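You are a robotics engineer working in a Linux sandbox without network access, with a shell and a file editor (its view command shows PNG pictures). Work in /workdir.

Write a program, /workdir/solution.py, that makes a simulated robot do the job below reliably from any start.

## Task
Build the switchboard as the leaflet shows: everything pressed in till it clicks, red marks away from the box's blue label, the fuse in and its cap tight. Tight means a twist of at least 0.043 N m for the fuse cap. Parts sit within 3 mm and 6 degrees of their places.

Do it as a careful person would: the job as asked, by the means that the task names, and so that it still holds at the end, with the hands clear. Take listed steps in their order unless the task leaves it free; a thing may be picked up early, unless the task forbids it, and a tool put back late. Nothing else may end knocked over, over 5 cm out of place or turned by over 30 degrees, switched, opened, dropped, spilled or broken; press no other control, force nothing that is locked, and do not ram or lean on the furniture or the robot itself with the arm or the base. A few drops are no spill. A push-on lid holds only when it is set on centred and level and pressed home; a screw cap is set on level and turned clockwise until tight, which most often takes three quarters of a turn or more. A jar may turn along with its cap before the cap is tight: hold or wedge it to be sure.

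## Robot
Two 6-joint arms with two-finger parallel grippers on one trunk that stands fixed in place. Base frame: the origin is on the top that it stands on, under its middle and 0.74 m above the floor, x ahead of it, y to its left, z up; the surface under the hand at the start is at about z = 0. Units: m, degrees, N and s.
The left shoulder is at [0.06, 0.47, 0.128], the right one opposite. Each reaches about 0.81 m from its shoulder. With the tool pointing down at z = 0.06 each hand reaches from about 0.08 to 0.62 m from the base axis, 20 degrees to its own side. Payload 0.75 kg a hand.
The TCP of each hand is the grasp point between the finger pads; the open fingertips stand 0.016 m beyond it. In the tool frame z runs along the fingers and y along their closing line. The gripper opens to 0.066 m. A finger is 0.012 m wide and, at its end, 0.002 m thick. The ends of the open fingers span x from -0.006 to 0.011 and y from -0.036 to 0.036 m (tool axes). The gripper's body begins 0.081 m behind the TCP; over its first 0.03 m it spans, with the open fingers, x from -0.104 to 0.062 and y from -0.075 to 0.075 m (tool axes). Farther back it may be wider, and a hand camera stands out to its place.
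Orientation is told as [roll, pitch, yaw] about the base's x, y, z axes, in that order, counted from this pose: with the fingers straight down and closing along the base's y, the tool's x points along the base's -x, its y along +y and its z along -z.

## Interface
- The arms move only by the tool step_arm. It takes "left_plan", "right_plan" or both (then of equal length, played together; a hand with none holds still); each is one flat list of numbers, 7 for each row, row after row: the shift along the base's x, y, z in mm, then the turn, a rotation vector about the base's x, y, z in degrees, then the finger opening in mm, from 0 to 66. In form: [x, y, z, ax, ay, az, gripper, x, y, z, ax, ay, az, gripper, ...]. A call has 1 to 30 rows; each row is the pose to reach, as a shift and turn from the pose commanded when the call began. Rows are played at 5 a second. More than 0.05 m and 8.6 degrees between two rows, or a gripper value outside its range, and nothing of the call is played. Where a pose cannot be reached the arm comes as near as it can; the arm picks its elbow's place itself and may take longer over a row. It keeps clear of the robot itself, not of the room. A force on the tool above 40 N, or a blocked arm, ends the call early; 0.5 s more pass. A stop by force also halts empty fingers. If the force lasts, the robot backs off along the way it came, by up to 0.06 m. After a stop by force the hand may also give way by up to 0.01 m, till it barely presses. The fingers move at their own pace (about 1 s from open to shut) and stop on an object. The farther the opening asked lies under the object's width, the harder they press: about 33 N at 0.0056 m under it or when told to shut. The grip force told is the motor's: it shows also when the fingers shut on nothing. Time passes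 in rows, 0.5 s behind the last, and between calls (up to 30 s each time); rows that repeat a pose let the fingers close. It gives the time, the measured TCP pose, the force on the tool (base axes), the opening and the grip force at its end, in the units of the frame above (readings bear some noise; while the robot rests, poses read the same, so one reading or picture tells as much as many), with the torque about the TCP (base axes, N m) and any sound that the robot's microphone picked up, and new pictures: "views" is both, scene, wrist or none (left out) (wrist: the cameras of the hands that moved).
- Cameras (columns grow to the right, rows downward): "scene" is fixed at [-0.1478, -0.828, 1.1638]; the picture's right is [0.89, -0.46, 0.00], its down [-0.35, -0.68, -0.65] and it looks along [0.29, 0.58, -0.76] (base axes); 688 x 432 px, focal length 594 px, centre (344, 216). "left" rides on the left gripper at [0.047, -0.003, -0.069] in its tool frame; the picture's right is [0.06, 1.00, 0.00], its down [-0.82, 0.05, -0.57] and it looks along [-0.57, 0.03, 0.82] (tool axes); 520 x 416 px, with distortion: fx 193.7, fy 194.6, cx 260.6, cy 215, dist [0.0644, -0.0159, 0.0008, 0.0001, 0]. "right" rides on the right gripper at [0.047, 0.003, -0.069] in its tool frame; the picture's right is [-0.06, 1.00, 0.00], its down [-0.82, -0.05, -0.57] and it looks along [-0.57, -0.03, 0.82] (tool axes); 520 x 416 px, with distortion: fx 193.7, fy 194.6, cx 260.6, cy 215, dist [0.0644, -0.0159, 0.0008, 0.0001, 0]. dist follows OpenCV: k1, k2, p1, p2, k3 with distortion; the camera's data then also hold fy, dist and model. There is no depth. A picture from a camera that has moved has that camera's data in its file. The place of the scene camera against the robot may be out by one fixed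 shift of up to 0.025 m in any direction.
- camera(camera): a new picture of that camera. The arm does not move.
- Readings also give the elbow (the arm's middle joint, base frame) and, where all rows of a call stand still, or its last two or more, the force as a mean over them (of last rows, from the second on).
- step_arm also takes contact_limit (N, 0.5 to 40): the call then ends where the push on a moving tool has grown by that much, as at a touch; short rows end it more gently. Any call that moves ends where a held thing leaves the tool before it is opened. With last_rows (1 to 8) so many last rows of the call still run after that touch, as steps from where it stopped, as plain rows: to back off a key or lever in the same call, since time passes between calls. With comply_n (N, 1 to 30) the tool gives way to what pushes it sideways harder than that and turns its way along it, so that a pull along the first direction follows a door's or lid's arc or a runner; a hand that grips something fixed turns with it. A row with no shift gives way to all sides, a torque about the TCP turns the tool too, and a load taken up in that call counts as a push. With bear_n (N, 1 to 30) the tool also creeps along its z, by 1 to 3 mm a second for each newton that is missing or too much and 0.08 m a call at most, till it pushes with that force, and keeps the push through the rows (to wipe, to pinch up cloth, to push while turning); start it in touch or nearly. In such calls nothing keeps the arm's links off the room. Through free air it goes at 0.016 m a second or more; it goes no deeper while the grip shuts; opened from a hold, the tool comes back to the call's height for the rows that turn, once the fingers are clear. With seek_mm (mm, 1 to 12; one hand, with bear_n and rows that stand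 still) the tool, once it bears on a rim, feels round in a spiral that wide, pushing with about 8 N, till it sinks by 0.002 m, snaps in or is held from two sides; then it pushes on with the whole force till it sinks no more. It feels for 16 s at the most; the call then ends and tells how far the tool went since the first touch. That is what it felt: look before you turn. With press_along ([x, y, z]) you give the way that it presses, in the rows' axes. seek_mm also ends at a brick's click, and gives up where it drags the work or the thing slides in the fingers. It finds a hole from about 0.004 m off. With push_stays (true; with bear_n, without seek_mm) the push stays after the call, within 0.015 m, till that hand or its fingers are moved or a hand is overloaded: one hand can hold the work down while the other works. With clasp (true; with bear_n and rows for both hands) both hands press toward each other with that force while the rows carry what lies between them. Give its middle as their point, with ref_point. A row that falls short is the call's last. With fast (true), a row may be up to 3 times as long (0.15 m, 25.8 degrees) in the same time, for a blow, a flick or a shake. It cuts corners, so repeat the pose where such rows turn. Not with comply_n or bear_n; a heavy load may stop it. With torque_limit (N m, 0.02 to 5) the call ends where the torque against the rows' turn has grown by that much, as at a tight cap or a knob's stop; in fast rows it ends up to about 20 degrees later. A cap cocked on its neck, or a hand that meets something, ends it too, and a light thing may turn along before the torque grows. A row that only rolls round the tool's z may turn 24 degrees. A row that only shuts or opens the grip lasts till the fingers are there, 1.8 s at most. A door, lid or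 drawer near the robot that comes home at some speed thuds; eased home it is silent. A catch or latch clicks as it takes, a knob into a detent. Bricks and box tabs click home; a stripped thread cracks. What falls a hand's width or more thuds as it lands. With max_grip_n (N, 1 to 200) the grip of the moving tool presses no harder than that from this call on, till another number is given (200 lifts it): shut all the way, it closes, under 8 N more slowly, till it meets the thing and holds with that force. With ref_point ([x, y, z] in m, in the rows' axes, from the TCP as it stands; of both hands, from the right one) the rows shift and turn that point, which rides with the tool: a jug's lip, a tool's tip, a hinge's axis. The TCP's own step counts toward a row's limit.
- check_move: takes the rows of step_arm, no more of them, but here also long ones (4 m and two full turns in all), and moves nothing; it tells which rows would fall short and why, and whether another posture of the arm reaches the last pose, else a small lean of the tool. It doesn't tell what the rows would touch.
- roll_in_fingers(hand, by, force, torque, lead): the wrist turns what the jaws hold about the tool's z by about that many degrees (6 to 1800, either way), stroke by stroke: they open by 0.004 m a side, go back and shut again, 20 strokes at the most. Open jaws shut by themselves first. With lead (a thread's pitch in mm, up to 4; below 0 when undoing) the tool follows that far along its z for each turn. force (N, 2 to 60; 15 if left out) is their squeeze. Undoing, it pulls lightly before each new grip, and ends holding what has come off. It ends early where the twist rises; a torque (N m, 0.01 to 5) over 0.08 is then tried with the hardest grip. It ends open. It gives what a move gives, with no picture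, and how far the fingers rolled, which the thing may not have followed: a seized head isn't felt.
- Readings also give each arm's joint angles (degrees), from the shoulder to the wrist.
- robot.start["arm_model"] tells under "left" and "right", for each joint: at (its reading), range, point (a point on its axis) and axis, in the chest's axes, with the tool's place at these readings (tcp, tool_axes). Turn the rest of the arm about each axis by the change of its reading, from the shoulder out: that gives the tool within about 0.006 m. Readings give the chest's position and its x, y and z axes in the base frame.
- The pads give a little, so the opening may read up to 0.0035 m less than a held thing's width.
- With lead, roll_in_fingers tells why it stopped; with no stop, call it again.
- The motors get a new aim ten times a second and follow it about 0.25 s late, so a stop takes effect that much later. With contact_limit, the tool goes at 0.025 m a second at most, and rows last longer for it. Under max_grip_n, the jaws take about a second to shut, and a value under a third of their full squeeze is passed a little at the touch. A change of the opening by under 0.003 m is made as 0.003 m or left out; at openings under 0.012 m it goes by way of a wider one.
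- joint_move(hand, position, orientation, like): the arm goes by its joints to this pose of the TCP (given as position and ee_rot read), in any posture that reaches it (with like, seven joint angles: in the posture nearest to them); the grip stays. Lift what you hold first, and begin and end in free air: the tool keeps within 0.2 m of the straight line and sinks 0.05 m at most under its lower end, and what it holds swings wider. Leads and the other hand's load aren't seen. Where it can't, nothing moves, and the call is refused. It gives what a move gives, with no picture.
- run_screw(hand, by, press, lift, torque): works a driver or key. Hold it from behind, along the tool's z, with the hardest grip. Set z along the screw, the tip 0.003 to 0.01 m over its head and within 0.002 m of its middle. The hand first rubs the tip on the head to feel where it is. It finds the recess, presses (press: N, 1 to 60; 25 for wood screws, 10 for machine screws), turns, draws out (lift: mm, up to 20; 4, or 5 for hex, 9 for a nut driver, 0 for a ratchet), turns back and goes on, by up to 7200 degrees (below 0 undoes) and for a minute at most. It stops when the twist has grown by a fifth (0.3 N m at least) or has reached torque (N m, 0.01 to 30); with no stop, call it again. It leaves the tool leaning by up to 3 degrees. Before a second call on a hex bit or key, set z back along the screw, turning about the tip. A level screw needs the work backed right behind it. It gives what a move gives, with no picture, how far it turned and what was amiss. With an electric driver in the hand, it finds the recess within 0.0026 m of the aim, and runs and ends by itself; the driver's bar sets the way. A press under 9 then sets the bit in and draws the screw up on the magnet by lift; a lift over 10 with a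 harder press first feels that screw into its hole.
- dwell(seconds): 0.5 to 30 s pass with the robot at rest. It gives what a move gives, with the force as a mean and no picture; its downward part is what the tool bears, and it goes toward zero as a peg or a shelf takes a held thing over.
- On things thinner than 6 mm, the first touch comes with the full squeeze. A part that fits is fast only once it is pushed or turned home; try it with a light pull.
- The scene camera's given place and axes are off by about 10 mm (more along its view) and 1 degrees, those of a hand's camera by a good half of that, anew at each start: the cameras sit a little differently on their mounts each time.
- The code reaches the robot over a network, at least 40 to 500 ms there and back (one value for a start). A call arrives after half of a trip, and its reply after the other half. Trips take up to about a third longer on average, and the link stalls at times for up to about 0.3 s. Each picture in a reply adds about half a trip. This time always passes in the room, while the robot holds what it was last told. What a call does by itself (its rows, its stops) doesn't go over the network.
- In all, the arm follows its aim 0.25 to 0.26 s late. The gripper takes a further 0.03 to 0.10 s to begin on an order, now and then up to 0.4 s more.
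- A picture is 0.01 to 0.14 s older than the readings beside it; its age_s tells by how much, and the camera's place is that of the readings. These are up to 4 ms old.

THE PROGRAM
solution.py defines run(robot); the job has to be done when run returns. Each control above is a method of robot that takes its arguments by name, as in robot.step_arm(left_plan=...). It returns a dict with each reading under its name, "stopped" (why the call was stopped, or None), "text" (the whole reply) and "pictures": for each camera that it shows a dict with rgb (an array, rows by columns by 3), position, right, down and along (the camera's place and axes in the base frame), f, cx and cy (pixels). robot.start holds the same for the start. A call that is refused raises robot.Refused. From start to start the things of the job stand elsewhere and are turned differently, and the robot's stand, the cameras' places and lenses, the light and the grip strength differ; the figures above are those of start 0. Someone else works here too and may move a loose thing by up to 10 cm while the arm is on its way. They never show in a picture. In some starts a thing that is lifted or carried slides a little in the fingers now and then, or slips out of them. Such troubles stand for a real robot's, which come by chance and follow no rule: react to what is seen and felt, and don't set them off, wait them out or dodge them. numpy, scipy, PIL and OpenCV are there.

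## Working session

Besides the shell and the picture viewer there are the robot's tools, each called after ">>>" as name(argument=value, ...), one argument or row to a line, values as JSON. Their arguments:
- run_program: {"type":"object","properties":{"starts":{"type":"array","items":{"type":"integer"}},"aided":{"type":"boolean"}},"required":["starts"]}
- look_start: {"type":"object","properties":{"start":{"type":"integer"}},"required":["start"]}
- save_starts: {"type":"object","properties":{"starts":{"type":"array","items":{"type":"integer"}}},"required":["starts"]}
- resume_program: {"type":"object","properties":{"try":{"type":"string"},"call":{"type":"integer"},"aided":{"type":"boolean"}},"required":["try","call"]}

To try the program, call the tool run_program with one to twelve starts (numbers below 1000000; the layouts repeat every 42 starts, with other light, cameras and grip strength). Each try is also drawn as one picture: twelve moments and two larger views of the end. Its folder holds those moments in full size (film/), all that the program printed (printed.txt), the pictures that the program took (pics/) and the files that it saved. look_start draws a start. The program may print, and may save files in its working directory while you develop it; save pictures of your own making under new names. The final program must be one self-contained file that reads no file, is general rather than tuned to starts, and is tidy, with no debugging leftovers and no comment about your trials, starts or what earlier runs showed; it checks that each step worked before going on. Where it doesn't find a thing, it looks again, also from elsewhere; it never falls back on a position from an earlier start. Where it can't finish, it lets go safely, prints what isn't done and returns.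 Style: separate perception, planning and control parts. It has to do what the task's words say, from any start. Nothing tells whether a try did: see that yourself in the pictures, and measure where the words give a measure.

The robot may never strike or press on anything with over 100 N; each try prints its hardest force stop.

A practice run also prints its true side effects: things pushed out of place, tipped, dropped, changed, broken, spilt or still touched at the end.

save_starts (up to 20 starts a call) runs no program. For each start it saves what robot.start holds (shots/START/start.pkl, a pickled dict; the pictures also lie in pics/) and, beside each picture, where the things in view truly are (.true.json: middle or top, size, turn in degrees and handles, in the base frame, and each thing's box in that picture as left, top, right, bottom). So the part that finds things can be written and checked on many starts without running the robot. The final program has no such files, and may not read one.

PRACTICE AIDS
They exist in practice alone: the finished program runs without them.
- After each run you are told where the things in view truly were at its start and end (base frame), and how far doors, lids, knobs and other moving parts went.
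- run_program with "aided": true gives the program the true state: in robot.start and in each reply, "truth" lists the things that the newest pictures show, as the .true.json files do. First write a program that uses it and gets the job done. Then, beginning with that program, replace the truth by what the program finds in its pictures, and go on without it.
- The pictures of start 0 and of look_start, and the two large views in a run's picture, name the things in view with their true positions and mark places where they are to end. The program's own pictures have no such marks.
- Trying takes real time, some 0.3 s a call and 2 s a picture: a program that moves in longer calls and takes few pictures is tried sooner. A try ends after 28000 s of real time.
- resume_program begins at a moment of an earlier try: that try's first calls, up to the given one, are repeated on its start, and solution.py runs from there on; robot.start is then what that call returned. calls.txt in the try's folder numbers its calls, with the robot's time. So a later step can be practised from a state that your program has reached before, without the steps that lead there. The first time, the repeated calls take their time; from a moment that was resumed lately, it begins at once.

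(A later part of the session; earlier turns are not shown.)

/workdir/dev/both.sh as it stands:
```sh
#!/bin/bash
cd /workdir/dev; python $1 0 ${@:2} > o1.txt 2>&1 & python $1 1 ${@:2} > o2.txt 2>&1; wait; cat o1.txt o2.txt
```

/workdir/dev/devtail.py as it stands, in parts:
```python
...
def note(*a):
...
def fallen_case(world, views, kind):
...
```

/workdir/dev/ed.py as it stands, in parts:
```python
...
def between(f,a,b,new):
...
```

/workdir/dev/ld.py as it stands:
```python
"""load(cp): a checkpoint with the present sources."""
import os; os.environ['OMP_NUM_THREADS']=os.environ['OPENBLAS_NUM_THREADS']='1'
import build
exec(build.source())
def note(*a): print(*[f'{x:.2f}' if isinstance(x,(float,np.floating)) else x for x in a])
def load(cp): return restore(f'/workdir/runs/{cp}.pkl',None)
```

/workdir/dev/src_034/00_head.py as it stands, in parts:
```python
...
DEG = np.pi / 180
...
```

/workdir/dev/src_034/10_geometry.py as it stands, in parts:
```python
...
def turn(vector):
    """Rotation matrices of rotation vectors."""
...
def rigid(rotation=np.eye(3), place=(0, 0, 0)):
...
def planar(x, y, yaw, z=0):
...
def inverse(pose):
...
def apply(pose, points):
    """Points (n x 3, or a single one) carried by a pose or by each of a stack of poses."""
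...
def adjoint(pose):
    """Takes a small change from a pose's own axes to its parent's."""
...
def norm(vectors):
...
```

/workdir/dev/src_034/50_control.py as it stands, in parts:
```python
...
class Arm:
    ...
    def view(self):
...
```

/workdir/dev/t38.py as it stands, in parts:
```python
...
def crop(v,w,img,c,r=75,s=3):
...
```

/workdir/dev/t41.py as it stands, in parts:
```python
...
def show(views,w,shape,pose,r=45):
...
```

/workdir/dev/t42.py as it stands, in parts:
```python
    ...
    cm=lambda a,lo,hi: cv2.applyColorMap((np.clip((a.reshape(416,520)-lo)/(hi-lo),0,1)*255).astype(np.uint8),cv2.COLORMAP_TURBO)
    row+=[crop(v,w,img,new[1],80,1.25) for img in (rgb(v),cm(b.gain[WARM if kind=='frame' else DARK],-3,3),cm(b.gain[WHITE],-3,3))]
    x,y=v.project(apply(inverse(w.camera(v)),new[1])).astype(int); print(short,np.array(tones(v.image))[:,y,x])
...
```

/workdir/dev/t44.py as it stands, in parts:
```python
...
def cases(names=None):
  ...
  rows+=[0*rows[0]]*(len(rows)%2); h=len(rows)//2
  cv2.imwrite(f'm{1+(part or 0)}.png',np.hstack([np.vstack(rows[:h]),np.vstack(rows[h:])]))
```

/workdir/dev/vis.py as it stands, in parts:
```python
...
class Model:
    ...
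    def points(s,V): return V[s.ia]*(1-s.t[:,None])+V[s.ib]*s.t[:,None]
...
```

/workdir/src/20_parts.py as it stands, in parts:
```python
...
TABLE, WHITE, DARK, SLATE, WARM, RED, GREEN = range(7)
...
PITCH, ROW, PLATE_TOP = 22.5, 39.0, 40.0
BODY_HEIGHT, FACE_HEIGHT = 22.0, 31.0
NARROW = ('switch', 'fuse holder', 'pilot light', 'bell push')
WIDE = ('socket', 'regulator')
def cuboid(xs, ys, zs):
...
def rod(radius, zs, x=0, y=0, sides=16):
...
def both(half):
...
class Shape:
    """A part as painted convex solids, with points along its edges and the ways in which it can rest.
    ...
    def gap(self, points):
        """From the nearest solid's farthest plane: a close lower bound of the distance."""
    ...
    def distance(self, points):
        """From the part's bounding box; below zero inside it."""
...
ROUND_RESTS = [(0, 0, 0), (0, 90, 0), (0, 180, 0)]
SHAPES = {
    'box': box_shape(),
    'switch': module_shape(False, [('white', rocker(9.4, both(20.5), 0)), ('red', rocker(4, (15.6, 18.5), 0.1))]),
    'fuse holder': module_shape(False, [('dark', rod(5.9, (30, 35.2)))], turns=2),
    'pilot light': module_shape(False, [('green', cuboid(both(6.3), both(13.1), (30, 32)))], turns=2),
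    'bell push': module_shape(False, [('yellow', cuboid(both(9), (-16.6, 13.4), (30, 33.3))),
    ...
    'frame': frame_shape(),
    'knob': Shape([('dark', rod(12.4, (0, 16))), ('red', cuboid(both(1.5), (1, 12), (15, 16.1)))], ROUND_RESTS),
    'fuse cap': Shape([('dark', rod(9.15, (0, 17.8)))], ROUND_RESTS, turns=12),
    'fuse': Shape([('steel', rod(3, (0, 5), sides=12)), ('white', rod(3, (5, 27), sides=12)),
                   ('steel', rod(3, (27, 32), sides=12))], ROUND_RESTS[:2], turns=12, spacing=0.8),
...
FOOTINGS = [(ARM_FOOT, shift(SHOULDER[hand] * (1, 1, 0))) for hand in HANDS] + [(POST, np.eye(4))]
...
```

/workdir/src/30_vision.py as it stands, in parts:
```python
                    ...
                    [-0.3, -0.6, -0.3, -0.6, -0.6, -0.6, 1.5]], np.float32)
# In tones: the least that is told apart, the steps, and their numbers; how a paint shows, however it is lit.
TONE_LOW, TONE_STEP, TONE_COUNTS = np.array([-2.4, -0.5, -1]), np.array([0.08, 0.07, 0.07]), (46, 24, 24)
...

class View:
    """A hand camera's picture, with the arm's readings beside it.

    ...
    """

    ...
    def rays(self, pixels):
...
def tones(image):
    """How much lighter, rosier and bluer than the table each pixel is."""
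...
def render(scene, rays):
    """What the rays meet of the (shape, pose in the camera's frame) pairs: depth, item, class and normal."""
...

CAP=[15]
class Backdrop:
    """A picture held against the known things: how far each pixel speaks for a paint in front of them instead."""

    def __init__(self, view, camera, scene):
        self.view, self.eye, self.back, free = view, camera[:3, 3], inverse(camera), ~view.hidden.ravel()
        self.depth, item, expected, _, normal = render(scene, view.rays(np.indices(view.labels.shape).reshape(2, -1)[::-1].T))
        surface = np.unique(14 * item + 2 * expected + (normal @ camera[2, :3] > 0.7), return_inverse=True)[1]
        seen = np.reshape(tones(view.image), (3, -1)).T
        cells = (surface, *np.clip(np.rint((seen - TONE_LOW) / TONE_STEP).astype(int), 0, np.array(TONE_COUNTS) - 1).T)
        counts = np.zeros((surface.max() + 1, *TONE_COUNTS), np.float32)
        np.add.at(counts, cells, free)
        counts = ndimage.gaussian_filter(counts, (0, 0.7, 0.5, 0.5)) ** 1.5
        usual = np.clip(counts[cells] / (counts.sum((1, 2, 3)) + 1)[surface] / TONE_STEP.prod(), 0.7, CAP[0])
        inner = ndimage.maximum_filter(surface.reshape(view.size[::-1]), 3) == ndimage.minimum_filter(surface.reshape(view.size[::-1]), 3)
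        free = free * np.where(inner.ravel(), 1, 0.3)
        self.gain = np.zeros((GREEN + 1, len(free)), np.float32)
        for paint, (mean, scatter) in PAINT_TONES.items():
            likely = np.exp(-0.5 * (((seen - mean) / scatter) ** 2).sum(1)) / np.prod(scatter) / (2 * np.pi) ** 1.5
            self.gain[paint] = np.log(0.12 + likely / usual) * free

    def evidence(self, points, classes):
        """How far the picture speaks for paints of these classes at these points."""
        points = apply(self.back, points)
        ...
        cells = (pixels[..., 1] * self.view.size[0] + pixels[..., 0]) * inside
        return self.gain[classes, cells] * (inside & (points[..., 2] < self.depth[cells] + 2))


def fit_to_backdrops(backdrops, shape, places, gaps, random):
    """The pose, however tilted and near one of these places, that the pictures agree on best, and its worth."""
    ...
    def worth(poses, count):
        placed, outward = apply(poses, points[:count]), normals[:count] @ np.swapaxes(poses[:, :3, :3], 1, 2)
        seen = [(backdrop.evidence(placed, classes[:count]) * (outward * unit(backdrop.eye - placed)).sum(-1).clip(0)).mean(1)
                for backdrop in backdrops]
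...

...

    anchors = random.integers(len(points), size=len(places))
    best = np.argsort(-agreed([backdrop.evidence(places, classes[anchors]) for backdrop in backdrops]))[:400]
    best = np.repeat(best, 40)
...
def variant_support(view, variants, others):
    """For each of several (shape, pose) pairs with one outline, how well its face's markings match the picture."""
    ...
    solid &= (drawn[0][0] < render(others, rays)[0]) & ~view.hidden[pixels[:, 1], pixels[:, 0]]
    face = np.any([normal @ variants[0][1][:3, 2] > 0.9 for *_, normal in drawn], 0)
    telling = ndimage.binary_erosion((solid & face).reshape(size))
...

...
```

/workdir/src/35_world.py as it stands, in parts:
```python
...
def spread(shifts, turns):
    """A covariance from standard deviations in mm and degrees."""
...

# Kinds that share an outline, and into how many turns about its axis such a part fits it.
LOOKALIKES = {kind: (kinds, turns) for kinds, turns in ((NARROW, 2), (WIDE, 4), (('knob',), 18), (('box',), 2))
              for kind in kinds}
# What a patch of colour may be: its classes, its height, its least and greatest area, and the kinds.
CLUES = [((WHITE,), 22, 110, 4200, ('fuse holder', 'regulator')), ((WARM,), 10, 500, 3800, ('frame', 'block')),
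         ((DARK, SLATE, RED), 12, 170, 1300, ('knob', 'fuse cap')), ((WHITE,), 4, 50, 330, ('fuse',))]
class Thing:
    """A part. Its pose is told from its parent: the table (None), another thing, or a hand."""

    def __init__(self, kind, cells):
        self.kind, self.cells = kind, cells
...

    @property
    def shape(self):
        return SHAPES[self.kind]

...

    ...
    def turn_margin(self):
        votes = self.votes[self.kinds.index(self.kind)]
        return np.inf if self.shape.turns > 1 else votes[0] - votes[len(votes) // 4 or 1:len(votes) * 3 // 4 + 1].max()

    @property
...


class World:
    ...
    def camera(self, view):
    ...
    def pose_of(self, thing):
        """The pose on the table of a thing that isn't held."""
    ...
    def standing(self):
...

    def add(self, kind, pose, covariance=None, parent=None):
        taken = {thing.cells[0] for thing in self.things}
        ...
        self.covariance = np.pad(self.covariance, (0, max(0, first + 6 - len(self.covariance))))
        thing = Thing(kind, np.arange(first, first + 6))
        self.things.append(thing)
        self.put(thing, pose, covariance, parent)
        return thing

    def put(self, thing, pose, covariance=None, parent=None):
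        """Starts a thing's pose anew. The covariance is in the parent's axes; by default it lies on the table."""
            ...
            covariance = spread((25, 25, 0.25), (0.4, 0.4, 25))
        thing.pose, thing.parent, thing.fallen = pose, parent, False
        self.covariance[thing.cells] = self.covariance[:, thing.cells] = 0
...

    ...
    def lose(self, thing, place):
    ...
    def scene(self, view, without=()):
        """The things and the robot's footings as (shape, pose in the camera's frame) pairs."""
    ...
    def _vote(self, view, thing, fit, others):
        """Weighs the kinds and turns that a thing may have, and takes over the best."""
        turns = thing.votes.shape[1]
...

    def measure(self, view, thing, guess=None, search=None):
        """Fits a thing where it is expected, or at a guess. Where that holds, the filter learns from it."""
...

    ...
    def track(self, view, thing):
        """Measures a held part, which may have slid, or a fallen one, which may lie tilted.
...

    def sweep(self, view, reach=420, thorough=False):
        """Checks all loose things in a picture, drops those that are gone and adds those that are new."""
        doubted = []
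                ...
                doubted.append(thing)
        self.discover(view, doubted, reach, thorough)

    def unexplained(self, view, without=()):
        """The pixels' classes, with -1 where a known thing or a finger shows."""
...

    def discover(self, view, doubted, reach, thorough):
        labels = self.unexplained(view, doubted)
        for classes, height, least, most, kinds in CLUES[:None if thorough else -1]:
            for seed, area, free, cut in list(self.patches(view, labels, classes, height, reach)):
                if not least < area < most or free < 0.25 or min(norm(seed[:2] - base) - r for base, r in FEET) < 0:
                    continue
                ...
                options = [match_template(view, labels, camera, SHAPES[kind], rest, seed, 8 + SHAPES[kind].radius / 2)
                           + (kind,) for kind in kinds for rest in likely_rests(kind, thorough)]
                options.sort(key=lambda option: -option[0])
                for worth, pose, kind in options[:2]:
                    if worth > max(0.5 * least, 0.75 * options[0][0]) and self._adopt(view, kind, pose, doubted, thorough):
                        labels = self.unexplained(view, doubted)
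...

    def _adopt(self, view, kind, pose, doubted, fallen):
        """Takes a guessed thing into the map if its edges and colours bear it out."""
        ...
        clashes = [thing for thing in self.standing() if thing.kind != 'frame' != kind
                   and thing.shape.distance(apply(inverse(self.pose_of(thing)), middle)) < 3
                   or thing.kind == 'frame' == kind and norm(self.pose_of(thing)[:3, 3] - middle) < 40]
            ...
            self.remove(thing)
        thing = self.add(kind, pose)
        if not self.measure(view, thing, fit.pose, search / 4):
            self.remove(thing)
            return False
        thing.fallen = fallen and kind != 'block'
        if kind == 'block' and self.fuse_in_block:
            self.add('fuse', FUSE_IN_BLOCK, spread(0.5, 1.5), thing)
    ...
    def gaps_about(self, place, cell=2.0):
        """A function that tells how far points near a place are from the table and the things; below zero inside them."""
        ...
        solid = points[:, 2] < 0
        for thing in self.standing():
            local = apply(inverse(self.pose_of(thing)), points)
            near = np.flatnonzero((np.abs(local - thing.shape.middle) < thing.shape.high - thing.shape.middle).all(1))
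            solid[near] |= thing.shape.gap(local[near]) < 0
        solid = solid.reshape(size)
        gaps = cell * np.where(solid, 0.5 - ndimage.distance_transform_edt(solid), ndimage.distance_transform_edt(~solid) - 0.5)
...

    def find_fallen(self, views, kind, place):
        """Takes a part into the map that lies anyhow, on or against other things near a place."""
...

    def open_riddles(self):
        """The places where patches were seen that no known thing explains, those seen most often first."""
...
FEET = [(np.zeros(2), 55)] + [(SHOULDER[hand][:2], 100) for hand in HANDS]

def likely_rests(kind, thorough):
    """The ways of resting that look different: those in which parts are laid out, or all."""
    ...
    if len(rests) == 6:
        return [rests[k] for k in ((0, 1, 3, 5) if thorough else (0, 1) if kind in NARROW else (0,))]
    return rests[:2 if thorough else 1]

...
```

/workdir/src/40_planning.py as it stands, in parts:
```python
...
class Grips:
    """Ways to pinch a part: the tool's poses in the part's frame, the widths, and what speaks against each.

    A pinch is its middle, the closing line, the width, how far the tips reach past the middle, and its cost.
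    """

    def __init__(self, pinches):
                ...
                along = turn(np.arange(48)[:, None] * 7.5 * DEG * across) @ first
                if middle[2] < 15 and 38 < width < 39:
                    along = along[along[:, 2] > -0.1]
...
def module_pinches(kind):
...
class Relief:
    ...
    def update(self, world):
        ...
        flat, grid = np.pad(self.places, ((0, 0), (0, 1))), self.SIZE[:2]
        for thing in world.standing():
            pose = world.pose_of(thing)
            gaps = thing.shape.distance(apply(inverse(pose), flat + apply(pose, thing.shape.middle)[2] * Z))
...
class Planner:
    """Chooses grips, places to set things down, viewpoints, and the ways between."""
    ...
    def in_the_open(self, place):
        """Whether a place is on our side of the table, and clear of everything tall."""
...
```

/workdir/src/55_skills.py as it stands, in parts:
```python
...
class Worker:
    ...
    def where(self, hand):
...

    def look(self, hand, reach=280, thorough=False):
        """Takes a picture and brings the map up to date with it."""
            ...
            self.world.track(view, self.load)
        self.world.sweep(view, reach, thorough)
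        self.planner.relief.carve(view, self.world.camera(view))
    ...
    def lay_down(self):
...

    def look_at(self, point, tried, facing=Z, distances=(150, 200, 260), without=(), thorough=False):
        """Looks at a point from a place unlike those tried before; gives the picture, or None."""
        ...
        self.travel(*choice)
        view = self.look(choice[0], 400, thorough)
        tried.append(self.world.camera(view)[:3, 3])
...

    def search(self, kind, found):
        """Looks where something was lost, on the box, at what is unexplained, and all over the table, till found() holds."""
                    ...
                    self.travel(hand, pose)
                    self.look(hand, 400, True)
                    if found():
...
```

View /workdir/dev/m1.png

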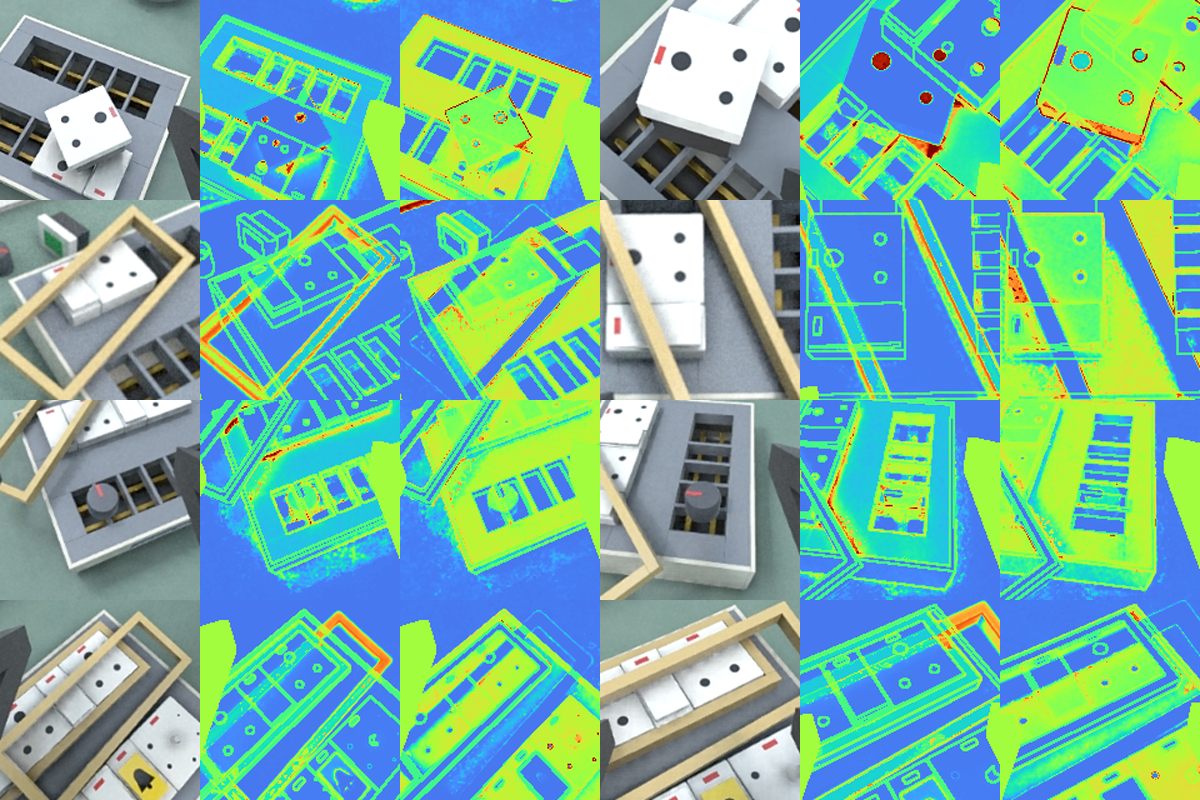

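```bash
cd /workdir; dev/e <<'E'
between(V,"# In tones: the least","class View:",'''# The tones that the paints of each class show on a side and on a top, and their scatter.
PAINT_TONES = {WHITE: ((0.25, 0.22, 0.08), (0.75, 0.22, 0.08), (0.25, 0.08, 0.08)),
               DARK: ((-0.95, 0.18, 0.2), (-0.5, 0.18, 0.2), (0.38, 0.1, 0.11)),
               WARM: ((-0.1, 0.42, -0.45), (0.3, 0.4, -0.35), (0.35, 0.12, 0.2)),
               RED: ((-0.3, 0.9, 0), (0, 0.9, 0), (0.4, 0.3, 0.15)), GREEN: ((-0.3, -0.45, -0.4), (0, -0.45, -0.4), (0.4, 0.2, 0.2))}


''')
between(V,"CAP=[15]","    def evidence(",'''class Backdrop:
    """A picture held against the known things: how far each pixel speaks for a paint in front of them instead."""

    def __init__(self, view, camera, scene):
        self.view, self.eye, self.back, free = view, camera[:3, 3], inverse(camera), ~view.hidden.ravel()
        self.depth, item, expected, _, normal = render(scene, view.rays(np.indices(view.labels.shape).reshape(2, -1)[::-1].T))
        surface = 14 * item + 2 * expected + (normal @ camera[2, :3] > 0.7)
        seen, odd = np.reshape(tones(view.image), (3, -1)).T, np.zeros(len(free))

        def oddness(misses):
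            return np.minimum(0.5 * (misses ** 2).sum(1), 3)
        for number in np.unique(surface[free]):
            misses = seen[free & (surface == number)] - np.median(seen[free & (surface == number)], 0)
            odd[free & (surface == number)] = oddness(misses / (1.5 * np.median(np.abs(misses), 0) + (0.08, 0.04, 0.04)))
        weight = free * np.where(ndimage.morphological_gradient(surface.reshape(view.labels.shape), 3).ravel(), 0.3, 1)
        self.gain = np.zeros((GREEN + 1, 2, len(free)), np.float32)
        for paint, (*means, scatter) in PAINT_TONES.items():
            self.gain[paint] = [weight * (odd - oddness((seen - mean) / scatter)) for mean in means]

''')
sub(V,'''    def evidence(self, points, classes):
        """How far the picture speaks for paints of these classes at these points."""''','''    def evidence(self, points, classes, on_top):
        """How far the picture speaks for paints of these classes at these points."""''')
sub(V,"self.gain[classes, cells]","self.gain[classes, on_top, cells]")
sub(V,"backdrop.evidence(placed, classes[:count]) *","backdrop.evidence(placed, classes[:count], on_top) *")
sub(V,"        seen = [(backdrop.evidence","        on_top = (outward[..., 2] > 0.6).astype(int)\n        seen = [(backdrop.evidence")
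sub(V,"backdrop.evidence(places, classes[anchors])","backdrop.evidence(places, classes[anchors], 1)")
E
cd dev; sed -i 's/b.gain\[WARM if kind==.frame. else DARK\]/b.gain[WARM if kind=="frame" else DARK,1]/; s/b.gain\[WHITE\]/b.gain[WHITE,1]/' t42.py; ./both.sh t44.py;  python t42.py 0371_237 03714_409 0373_818 0375_427 0373_858
```

```text
0371_237   socket         0 |  0.47   13mm   15 |  1.15    4mm    3 |  0.89    4mm    0 11s
03712_290  regulator     36 |  0.67    2mm   33 |  0.39    4mm   32 |  0.58    3mm   35 10s
03714_367  frame         14 |  2.04    1mm   12 |  2.12    1mm   14 |  2.28    1mm   13 10s
03714_482  switch        85 |  0.86    1mm   82 |  0.98    1mm   83 |  0.99    1mm   84 10s
03716_244  socket         0 |  1.81    2mm    3 |  2.08    1mm    1 |  1.66    1mm    1 10s
0373_818   frame         10 |  1.88    1mm    8 |  2.12    1mm    9 |  1.95    1mm    8 12s
0374_603   knob         180 |  1.33    8mm  166 |  1.13    3mm    2 |  1.14    4mm  177 10s
0375_427   pilot light  114 | -0.09  161mm   24 |  0.27    1mm  110 |  0.18    3mm  110 10s
0375_535   fuse           0 |  0.58    3mm    3 |  0.66    1mm    2 |  0.62    1mm    2 10s
0378_551   fuse holder    7 |  0.42    1mm    4 |  0.48    2mm    9 |  0.46    2mm   10 10s
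03712_239  frame         12 |  1.58    1mm   11 |  1.81    1mm   11 |  2.02    1mm   13 11s
03712_335  frame         27 |  1.57    2mm   26 |  2.16    1mm   27 |  2.00    1mm   28 11s
03714_409  knob           0 |  0.25   46mm   32 |  0.18   46mm  133 |  0.30    0mm    3 10s
03716_193  socket        47 |  0.97    3mm   49 |  1.00    2mm   53 |  1.03    5mm   53 11s
0372_600   frame         23 |  1.79    2mm   23 |  2.18    2mm   22 |  2.41    2mm   22 10s
0373_858   fuse cap      81 |  0.38   33mm  145 |  0.47    3mm  177 |  0.40    3mm   84 11s
0374_651   frame         10 |  2.42    1mm   10 |  2.31    1mm   10 |  2.09    1mm   10 11s
0375_490   bell push     82 |  0.62    3mm   84 |  0.81    2mm   82 |  0.64    2mm   85 11s
0378_361   knob          93 |  1.87    3mm  165 |  1.80    4mm   15 |  1.84    4mm   13 10s
0371_237 [0.86 0.23 0.07]
0371_237 [0.87 0.22 0.07]
03714_409 [-0.14  0.17  0.17]
03714_409 [-0.31  0.14  0.19]
0373_818 [0.47 0.24 0.04]
0373_818 [0.8  0.23 0.07]
0373_858 [-0.84  0.18  0.16]
0373_858 [-0.79  0.16  0.15]
0375_427 [-0.83  0.16  0.14]
0375_427 [-1.09  0.16  0.17]
```

View /workdir/dev/m1.png

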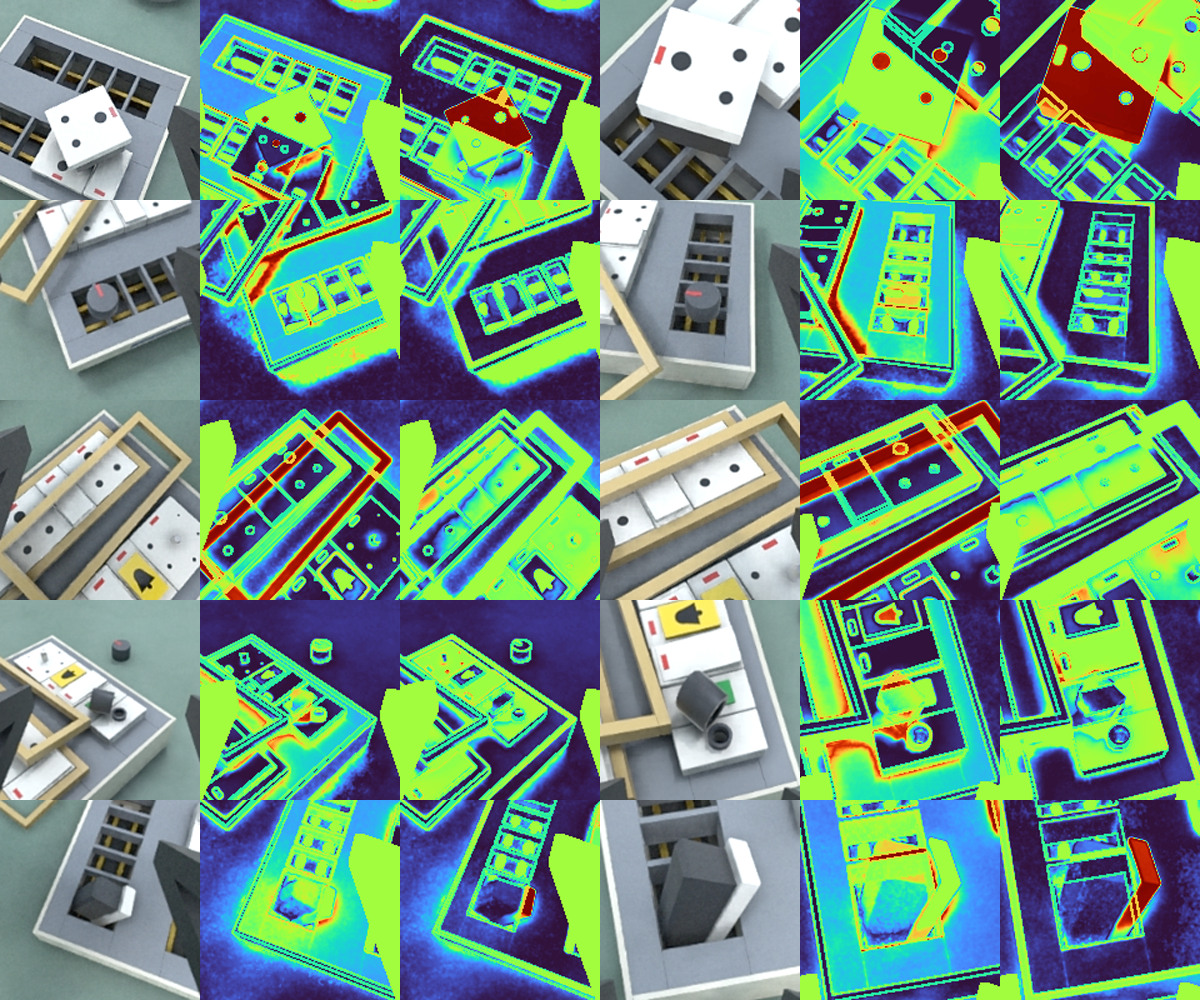

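```bash
cd /workdir/dev; cat > t45.py <<'E'
from t44 import *
rows=[]
for short,w,views,kind,place,new in cases(sys.argv[1:]):
  rows.append(np.hstack([crop(v,w,rgb(v),new[1],30,4) for v in (views[3:]*2)[:4]]))
cv2.imwrite('m1.png',np.vstack(rows))
E
python t45.py 0374_603 0373_858 0378_361
```

```text
(no output)
```

View /workdir/dev/m1.png

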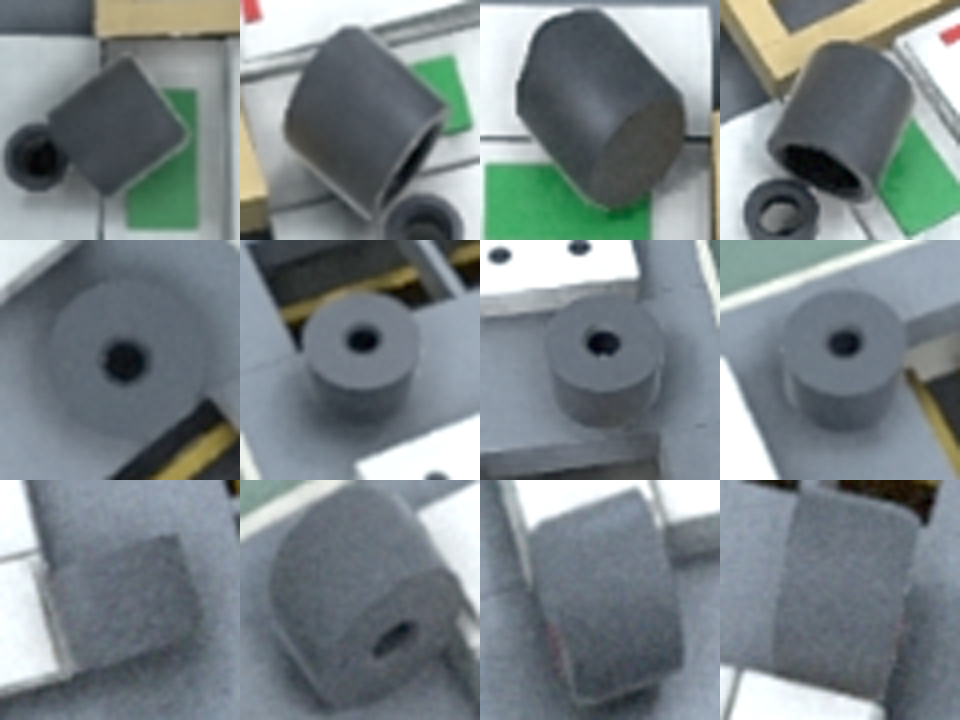

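```bash
cd /workdir; dev/e <<'E'
# shapes
between(P,"    'knob': Shape(","    'fuse': Shape(","""    'knob': Shape([('dark', rod(12.4, (0.1, 16))), ('red', cuboid(both(1.5), (1, 12), (15, 16.1))),
                   ('black', rod(3.3, (0, 1), sides=8))], ROUND_RESTS),
    'fuse cap': Shape([('dark', rod(9.15, (0.1, 17.8))), ('black', rod(6.8, (0, 1), sides=12))], ROUND_RESTS, turns=12),
""")
between(W,"# Kinds that share an outline","# What a patch of colour",'''

def ways_round(turns, height=None):
    """The ways in which a part fits its own outline: turned about its axis and, given its height, end for end."""
    ways = planar(0, 0, np.arange(turns) * 2 * np.pi / turns)
    return ways if height is None else np.concatenate([ways, ways @ rigid(turn(np.pi * Y), height * Z)])


# Kinds that share an outline, and the ways round in which they fit it.
LOOKALIKES = {kind: (kinds, ways) for kinds, ways in (
    (NARROW, ways_round(2)), (WIDE, ways_round(4)), (['knob'], ways_round(18, 16.1)), (['fuse cap'], ways_round(1, 17.8)),
    (['box'], ways_round(2)), (['frame'], ways_round(1)), (['fuse'], ways_round(1)), (['block'], ways_round(1))) for kind in kinds}
''')
between(W,"    def __init__(self, kind, cells):","    @property\n    def shape",'''    def __init__(self, kind, cells, fallen):
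        self.kind, self.cells = kind, cells
        self.pose, self.parent, self.seen_in, self.best_fit, self.fallen = np.eye(4), None, None, 0.0, fallen
        self.kinds, self.ways = LOOKALIKES[kind]
        self.way = 0
        self.votes = np.zeros((len(self.kinds), 1)) - 1000 * (self.ways[:, 2, 2] < 0) * (not fallen)

''')
sub(W,'''        return np.inf if self.shape.turns > 1 else votes[0] - votes[len(votes) // 4 or 1:len(votes) * 3 // 4 + 1].max()
''','''        unlike = (self.ways[:, 2, 2] < 0) | (self.ways[:, 1, 1] < 0.2) & (self.shape.turns == 1)
        return votes[self.way] - votes[unlike].max(initial=-np.inf)
''')
sub(W,"def add(self, kind, pose, covariance=None, parent=None):","def add(self, kind, pose, covariance=None, parent=None, fallen=False):")
sub(W,'''        thing = Thing(kind, np.arange(first, first + 6))
        self.things.append(thing)
        self.put(thing, pose, covariance, parent)
''','''        thing = Thing(kind, np.arange(first, first + 6), fallen)
        self.things.append(thing)
        self.put(thing, pose, covariance, parent, fallen)
''')
sub(W,"def put(self, thing, pose, covariance=None, parent=None):","def put(self, thing, pose, covariance=None, parent=None, fallen=False):")
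sub(W,"thing.pose, thing.parent, thing.fallen = pose, parent, False","thing.pose, thing.parent, thing.fallen = pose, parent, fallen")
between(W,'''        """Weighs the kinds and turns''',"    def measure(self",'''        """Weighs the kinds and ways round that a thing may have. Where it takes over another, it tells the turn."""
        if thing.certainty > 150:
            return None
        variants = [(SHAPES[kind], fit.pose @ way) for kind in thing.kinds for way in thing.ways]
        thing.votes += variant_support(view, variants, others).reshape(thing.votes.shape)
        if thing.votes.max() < thing.votes[thing.kinds.index(thing.kind), thing.way] + 0.5:
            return None
        kind, thing.way = np.unravel_index(thing.votes.argmax(), thing.votes.shape)
        spin = thing.ways[thing.way]
        thing.kind, thing.pose, thing.ways = thing.kinds[kind], thing.pose @ spin, inverse(spin) @ thing.ways
        change = adjoint(inverse(spin))
        self.covariance[thing.cells] = change @ self.covariance[thing.cells]
        self.covariance[:, thing.cells] = self.covariance[:, thing.cells] @ change.T
        return spin

''')
sub(V,"face = np.any([normal @ variants[0][1][:3, 2] > 0.9 for *_, normal in drawn], 0)","face = np.any([normal @ pose[:3, 2] > 0.9 for (*_, normal), (_, pose) in zip(drawn, variants)], 0)")
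# discovery
sub(W,'''    def sweep(self, view, reach=420, thorough=False):
        """Checks all loose things in a picture, drops those that are gone and adds those that are new."""''','''    def sweep(self, view, reach=420, lost=None):
        """Checks all loose things in a picture, drops those that are gone and adds those that are new.

        Parts like a lost kind may rest in any way.
        """''')
sub(W,"self.discover(view, doubted, reach, thorough)","self.discover(view, doubted, reach, lost)")
sub(W,'''    def discover(self, view, doubted, reach, thorough):
        labels = self.unexplained(view, doubted)
        for classes, height, least, most, kinds in CLUES[:None if thorough else -1]:
''','''    def discover(self, view, doubted, reach, lost):
        labels, fallen = self.unexplained(view, doubted), LOOKALIKES[lost][0] if lost else ()
        for classes, height, least, most, kinds in CLUES[:None if lost == 'fuse' else -1]:
''')
sub(W,"likely_rests(kind, thorough)]","likely_rests(kind, kind in fallen)]")
sub(W,"self._adopt(view, kind, pose, doubted, thorough)","self._adopt(view, kind, pose, doubted, kind in fallen)")
sub(W,"apply(inverse(self.pose_of(thing)), middle)) < 3","apply(inverse(self.pose_of(thing)), middle)) < 0.4 * min(shape.high - shape.low)")
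sub(W,'''        thing = self.add(kind, pose)
''','''        thing = self.add(kind, pose, fallen=fallen)
''')
sub(W,'''        thing.fallen = fallen and kind != 'block'
''','')
sub(W,"def likely_rests(kind, thorough):","def likely_rests(kind, fallen):")
sub(W,"(0, 1, 3, 5) if thorough","(0, 1, 3, 5) if fallen")
sub(W,"rests[:2 if thorough else 1]","rests[:2 if fallen else 1]")
sub(W,'''        for thing in self.standing():
            local = apply(inverse(self.pose_of(thing)), points)
            near = np.flatnonzero((np.abs(local - thing.shape.middle) < thing.shape.high - thing.shape.middle).all(1))
            solid[near] |= thing.shape.gap(local[near]) < 0
''','''        for shape, pose in [(thing.shape, self.pose_of(thing)) for thing in self.standing()] + FOOTINGS:
            if norm(pose[:2, 3] - place[:2]) < 200 + shape.radius:
                local = apply(inverse(pose), points)
                near = np.flatnonzero(((local > shape.low) & (local < shape.high)).all(1))
                solid[near] |= shape.gap(local[near]) < 0
''')
between(W,"    def find_fallen(self","    def open_riddles",'''    def guess_fallen(self, views, kind, place, room):
        """The best pose for a part that lies anyhow near a place, on or against other things, and its worth.

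        room tells how far points are from what is unknown.
        """
        fallen_case(self, views, (kind, place))  #D
        shape, gaps, random = SHAPES[kind], self.gaps_about(place), np.random.default_rng(0)
        places = random.uniform((-130, -130, 0), (130, 130, 95), (400000, 3)) + place * (1, 1, 0)
        places = places[(gaps(places) > 0) & (gaps(places) < min(1.5 * shape.radius, 40)) & (room(places) > 15)]
        if len(views) < 3 or len(places) < 1000:
            return None, 0
        backdrops = [Backdrop(view, self.camera(view), self.scene(view)) for view in views]
        pose, worth = fit_to_backdrops(backdrops, shape, places, gaps, random)
        note('  FALLEN?', kind, len(views), worth, 'middle', apply(pose, shape.middle), 'tilt', np.arccos(pose[2, 2]) / DEG)  #D
        return pose, worth

    def add_fallen(self, kind, pose, views):
        thing = self.add(kind, pose, spread(1.5, 100 / SHAPES[kind].radius), fallen=True)
        for view in views:
            self.track(view, thing)

''')
sub(V,"surface = 14 * item + 2 * expected + (normal @ camera[2, :3] > 0.7)","surface = 2 * colour.sum(1) + (normal @ camera[2, :3] > 0.7)")
sub(V,"self.depth, item, expected, _, normal = render(scene, view.rays","self.depth, _, _, colour, normal = render(scene, view.rays")
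# skills
sub(S,"def look(self, hand, reach=280, thorough=False):","def look(self, hand, reach=280, lost=None):")
sub(S,"self.world.sweep(view, reach, thorough)","self.world.sweep(view, reach, lost)")
sub(S,"without=(), thorough=False):","without=(), lost=None):")
sub(S,"self.look(choice[0], 400, thorough)","self.look(choice[0], 400, lost)")
sub(S,"self.look(hand, 400, True)","self.look(hand, 400, kind)")
between(S,"    def search(self, kind, found):","            for thing in world.standing():\n                if thing.parent is None and thing.best_fit",'''    def search_round(self, kind, found, place, views, count=3, distances=(200, 240)):
        """Looks at a place from several sides, and closer at what may be a part that lies tilted there."""
        world = self.world
        for least in (0.05, 0.25):
            tried = []
            for _ in range(count):
                view = self.look_at(place, tried, distances=distances, lost=kind)
                views += [view] if view else []
                if found():
                    return True
            near = [view for view in views if norm(world.camera(view)[:3, 3] - place) < 330][-8:]
            pose, worth = world.guess_fallen(near, kind, place, self.planner.relief.distance)
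            if worth < least or len(tried) < 2:
                return False
            place, count, distances = apply(pose, SHAPES[kind].middle), 4, (130, 170)
        world.add_fallen(kind, pose, near)
        return found()

    def search(self, kind, found):
        """Looks where something was lost, on the box, at what is unexplained, and all over the table, till found() holds."""
        world, search_round = self.world, functools.partial(self.search_round, kind, found, views=[])
        note('  SEARCH', kind, world.last_loss, np.round([p for p in world.open_riddles() if self.planner.in_the_open(p)][:8]).tolist())  #D
        if world.last_loss is not None and search_round(world.last_loss, distances=(240, 290)):
            return True
        if search_round(apply(world.box.pose, PLATE_TOP * Z)):
            return True
        for azimuth, count in ((8, 1), (-8, 3)):
            for place in [place for place in world.open_riddles() if self.planner.in_the_open(place)][:8]:
                if search_round(place, count=count, distances=(150, 200, 260)):
                    return True
''')
sub(W,"min(norm(seed[:2] - base) - r for base, r in FEET) < 0","min(norm(seed[:2] - base) - r for base, r in FEET) < 0")
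# grips
sub(L,'''    A pinch is its middle, the closing line, the width, how far the tips reach past the middle, and its cost.
''','''    A pinch is its middle, the closing line, the width, how far the tips reach past the middle, and its cost.
    A module's body can't be reached past its face.
''')
sub(L,"if middle[2] < 15 and 38 < width < 39:","if middle[2] == BODY_HEIGHT / 2 and half_body(width):") if 0 else 0
E
grep -n "middle\[2\] < 15" -B8 -A8 src/40_planning.py | head -5; grep -n "LOOKALIKES" src/*.py
```

```text
14-    """
15-
16-    def __init__(self, pinches):
17-        poses, widths, costs = [], [], []
18-        for middle, closing, width, depth, cost in pinches:
src/35_world.py:33:LOOKALIKES = {kind: (kinds, ways) for kinds, ways in (
src/35_world.py:47:        self.kinds, self.ways = LOOKALIKES[kind]
src/35_world.py:313:        labels, fallen = self.unexplained(view, doubted), LOOKALIKES[lost][0] if lost else ()
src/60_job.py:31:        kinds = LOOKALIKES.get(kind, [(kind,)])[0]
```

```bash
cd /workdir; dev/e <<'E'
sub(L,'''    A module's body can't be reached past its face.
''','''    Sheltered ones lie under an overhang, and can't be reached from the part's top.
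''')
sub(L,'''    def __init__(self, pinches):
        poses, widths, costs = [], [], []
        for middle, closing, width, depth, cost in pinches:
''','''    def __init__(self, pinches, sheltered=()):
        poses, widths, costs = [], [], []
        for number, (middle, closing, width, depth, cost) in enumerate([*pinches, *sheltered]):
''')
sub(L,"if middle[2] < 15 and 38 < width < 39:","if number >= len(pinches):")
between(L,"def module_pinches(kind):","def round_pinches",'''def module_grips(kind):
    half, top = SHAPES[kind].high[0], min(SHAPES[kind].high[2], 34)
    pinches = [((0, 0, 26.5), Y, 45, 6, 0), ((0, 0, 26.5), X, 2 * half, 3.5, 1)]
    pinches += [((0, y, 26.5), X, 2 * half, 3.5, 5) for y in both(17)]
    if kind in WIDE:
        pinches += [((x, 0, 26.5), Y, 45, 5, 5) for x in both(17)]
    else:
        pinches += [((0, y, top / 2), Z, top, 5, 4 + abs(y) / 5) for y in (0, -14, 14)]
    return Grips(pinches, [((0, 0, 11), Y, 38.2, 6, 2)] + [((0, y, 9), X, 2 * half - 3.4, 3.5, 8) for y in both(11)])


''')
sub(L,"{kind: Grips(module_pinches(kind)) for kind in NARROW + WIDE}","{kind: module_grips(kind) for kind in NARROW + WIDE}")
sub(J,"kinds = LOOKALIKES.get(kind, [(kind,)])[0]","kinds = LOOKALIKES[kind][0]")
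sub(W,'''                if not least < area < most or free < 0.25 or min(norm(seed[:2] - base) - r for base, r in FEET) < 0:
                    continue
                self.riddles.append(seed)
''','''                room = min(norm(seed[:2] - base) - radius for base, radius in FEET)
                if not least < area < most or free < 0.25 or room < 0:
                    continue
                self.riddles += [seed] if room > 15 else []
''')
sub(S,'''                if self.load is not None and not host:
                    self.lay_down()
''','''                if self.load is not None and not host:
                    self.lay_down()
                elif thing.fallen:
                    world.lose(thing, world.pose_of(thing)[:3, 3])
''')
E
cd dev; cat > t46.py <<'E'
from t44 import *
import ld
part=int(sys.argv.pop(1)); rows=[]
N=[]
ld.note=lambda *a: N.append(a)
for i,(short,w,views,kind,place,new) in enumerate(cases(sys.argv[1:])):
    if i%2!=part: continue
    for t in w.things:
        t.kinds,t.ways=LOOKALIKES[t.kind]; t.way=0; t.votes=np.zeros((len(t.kinds),len(t.ways)))-500; t.votes[t.kinds.index(t.kind),0]=0
    pose,worth=w.guess_fallen(views,kind,new[1],lambda p:100-w.box.shape.distance(apply(inverse(w.box.pose),p)))
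    t=w.add(kind,pose,spread(1.5,100/SHAPES[kind].radius),fallen=True); N.clear()
    ok=[w.track(v,t) for v in views]
    P=Planner(w); P.relief.heights[:]=0; P.relief.distances[:]=100
    t0=time.time(); c=P.next_carry(t,[],[],lambda *a:True)
    print(f'{short:11s}{kind:12s}{new[2]:4d} | {worth:.2f}',''.join('x-'[not o] for o in ok),sum(n[0]=='   SLID' for n in N),f'{norm(apply(pose,t.shape.middle)-new[1]):.1f} -> {norm(apply(t.pose,t.shape.middle)-new[1]):.1f}mm {np.degrees(np.arccos(t.pose[2,2])):.0f} {t.kind} {t.certainty:.0f} best {t.best_fit:.2f}',c and (round(float(c.cost),1),c.width),f'{time.time()-t0:.1f}s',flush=True)
    rows.append(cv2.resize(show(views[3:],w,t.shape,t.pose,100 if kind=='frame' else 60),(640,160),interpolation=cv2.INTER_AREA))
rows+=[0*rows[0]]*(len(rows)%2); h=len(rows)//2
cv2.imwrite(f'm{1+(part or 0)}.png',np.hstack([np.vstack(rows[:h]),np.vstack(rows[h:])]))
E
./both.sh t46.py
```

```text
0371_237   socket         0 | 0.90 --xxxxx 0 4.7 -> 5.2mm 0 socket 473 best 0.98 (6.0, np.float64(45.0)) 0.1s
03712_290  regulator     36 | 0.53 xxxxxxx 0 2.5 -> 0.3mm 36 regulator 189 best 0.94 (7.5, np.float64(44.4)) 0.1s
03714_367  frame         14 | 1.96 xxxxxxx 1 1.2 -> 0.7mm 11 frame inf best 1.00 (7.1, np.float64(58.6)) 0.2s
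03714_482  switch        85 | 1.02 xxxxxxx 0 0.7 -> 0.7mm 86 switch 21 best 0.97 (10.5, np.float64(45.0)) 0.4s
03716_244  socket         0 | 1.68 xxxxxxx 0 1.5 -> 1.0mm 0 socket 531 best 1.00 (6.0, np.float64(45.0)) 0.2s
0373_818   frame         10 | 1.95 xxxxxxx 0 0.9 -> 0.7mm 9 frame inf best 1.00 (9.9, np.float64(58.6)) 0.2s
0374_603   knob         180 | 1.19 -xx-xxx 1 3.9 -> 0.9mm 175 knob 0 best 0.87 None 2.6s
0375_427   pilot light  114 | 0.10 xxxxxxx 2 4.0 -> 0.8mm 115 pilot light 0 best 0.88 (19.9, np.float64(22.0)) 0.2s
0375_535   fuse           0 | 1.36 ------- 0 157.1 -> 157.1mm 122 fuse inf best 0.00 None 0.0s
0378_551   fuse holder    7 | 0.53 xxxxxxx 0 1.5 -> 0.7mm 6 fuse holder 518 best 0.99 (6.0, np.float64(45.0)) 0.1s
03712_239  frame         12 | 1.73 xxxxxxx 2 1.0 -> 1.3mm 13 frame inf best 1.00 (9.8, np.float64(58.6)) 0.4s
03712_335  frame         27 | 1.75 xxxxxxx 1 1.4 -> 0.7mm 27 frame inf best 0.99 (7.2, np.float64(58.6)) 0.6s
03714_409  knob           0 | 0.24 xxxxxxx 0 0.5 -> 0.5mm 1 knob 204 best 0.88 (6.0, np.float64(24.8)) 0.2s
03716_193  socket        47 | 0.89 xxxxxxx 0 3.7 -> 3.2mm 47 socket 316 best 1.00 (8.0, np.float64(44.4)) 0.3s
0372_600   frame         23 | 2.01 xxxxxxx 0 1.8 -> 1.6mm 23 frame inf best 1.00 (7.1, np.float64(58.6)) 0.7s
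0373_858   fuse cap      81 | 0.67 x--x--x 2 4.2 -> 8.8mm 107 fuse cap 96 best 0.93 None 0.2s
0374_651   frame         10 | 2.18 xxxxxxx 0 1.3 -> 0.9mm 10 frame inf best 1.00 (7.0, np.float64(58.6)) 0.7s
0375_490   bell push     82 | 1.57 xxxxxxx 0 1.1 -> 0.9mm 83 bell push 440 best 0.97 (9.4, np.float64(45.0)) 0.1s
0378_361   knob          93 | 1.97 x------ 0 3.8 -> 3.4mm 127 knob 0 best 0.63 None 0.2s
```

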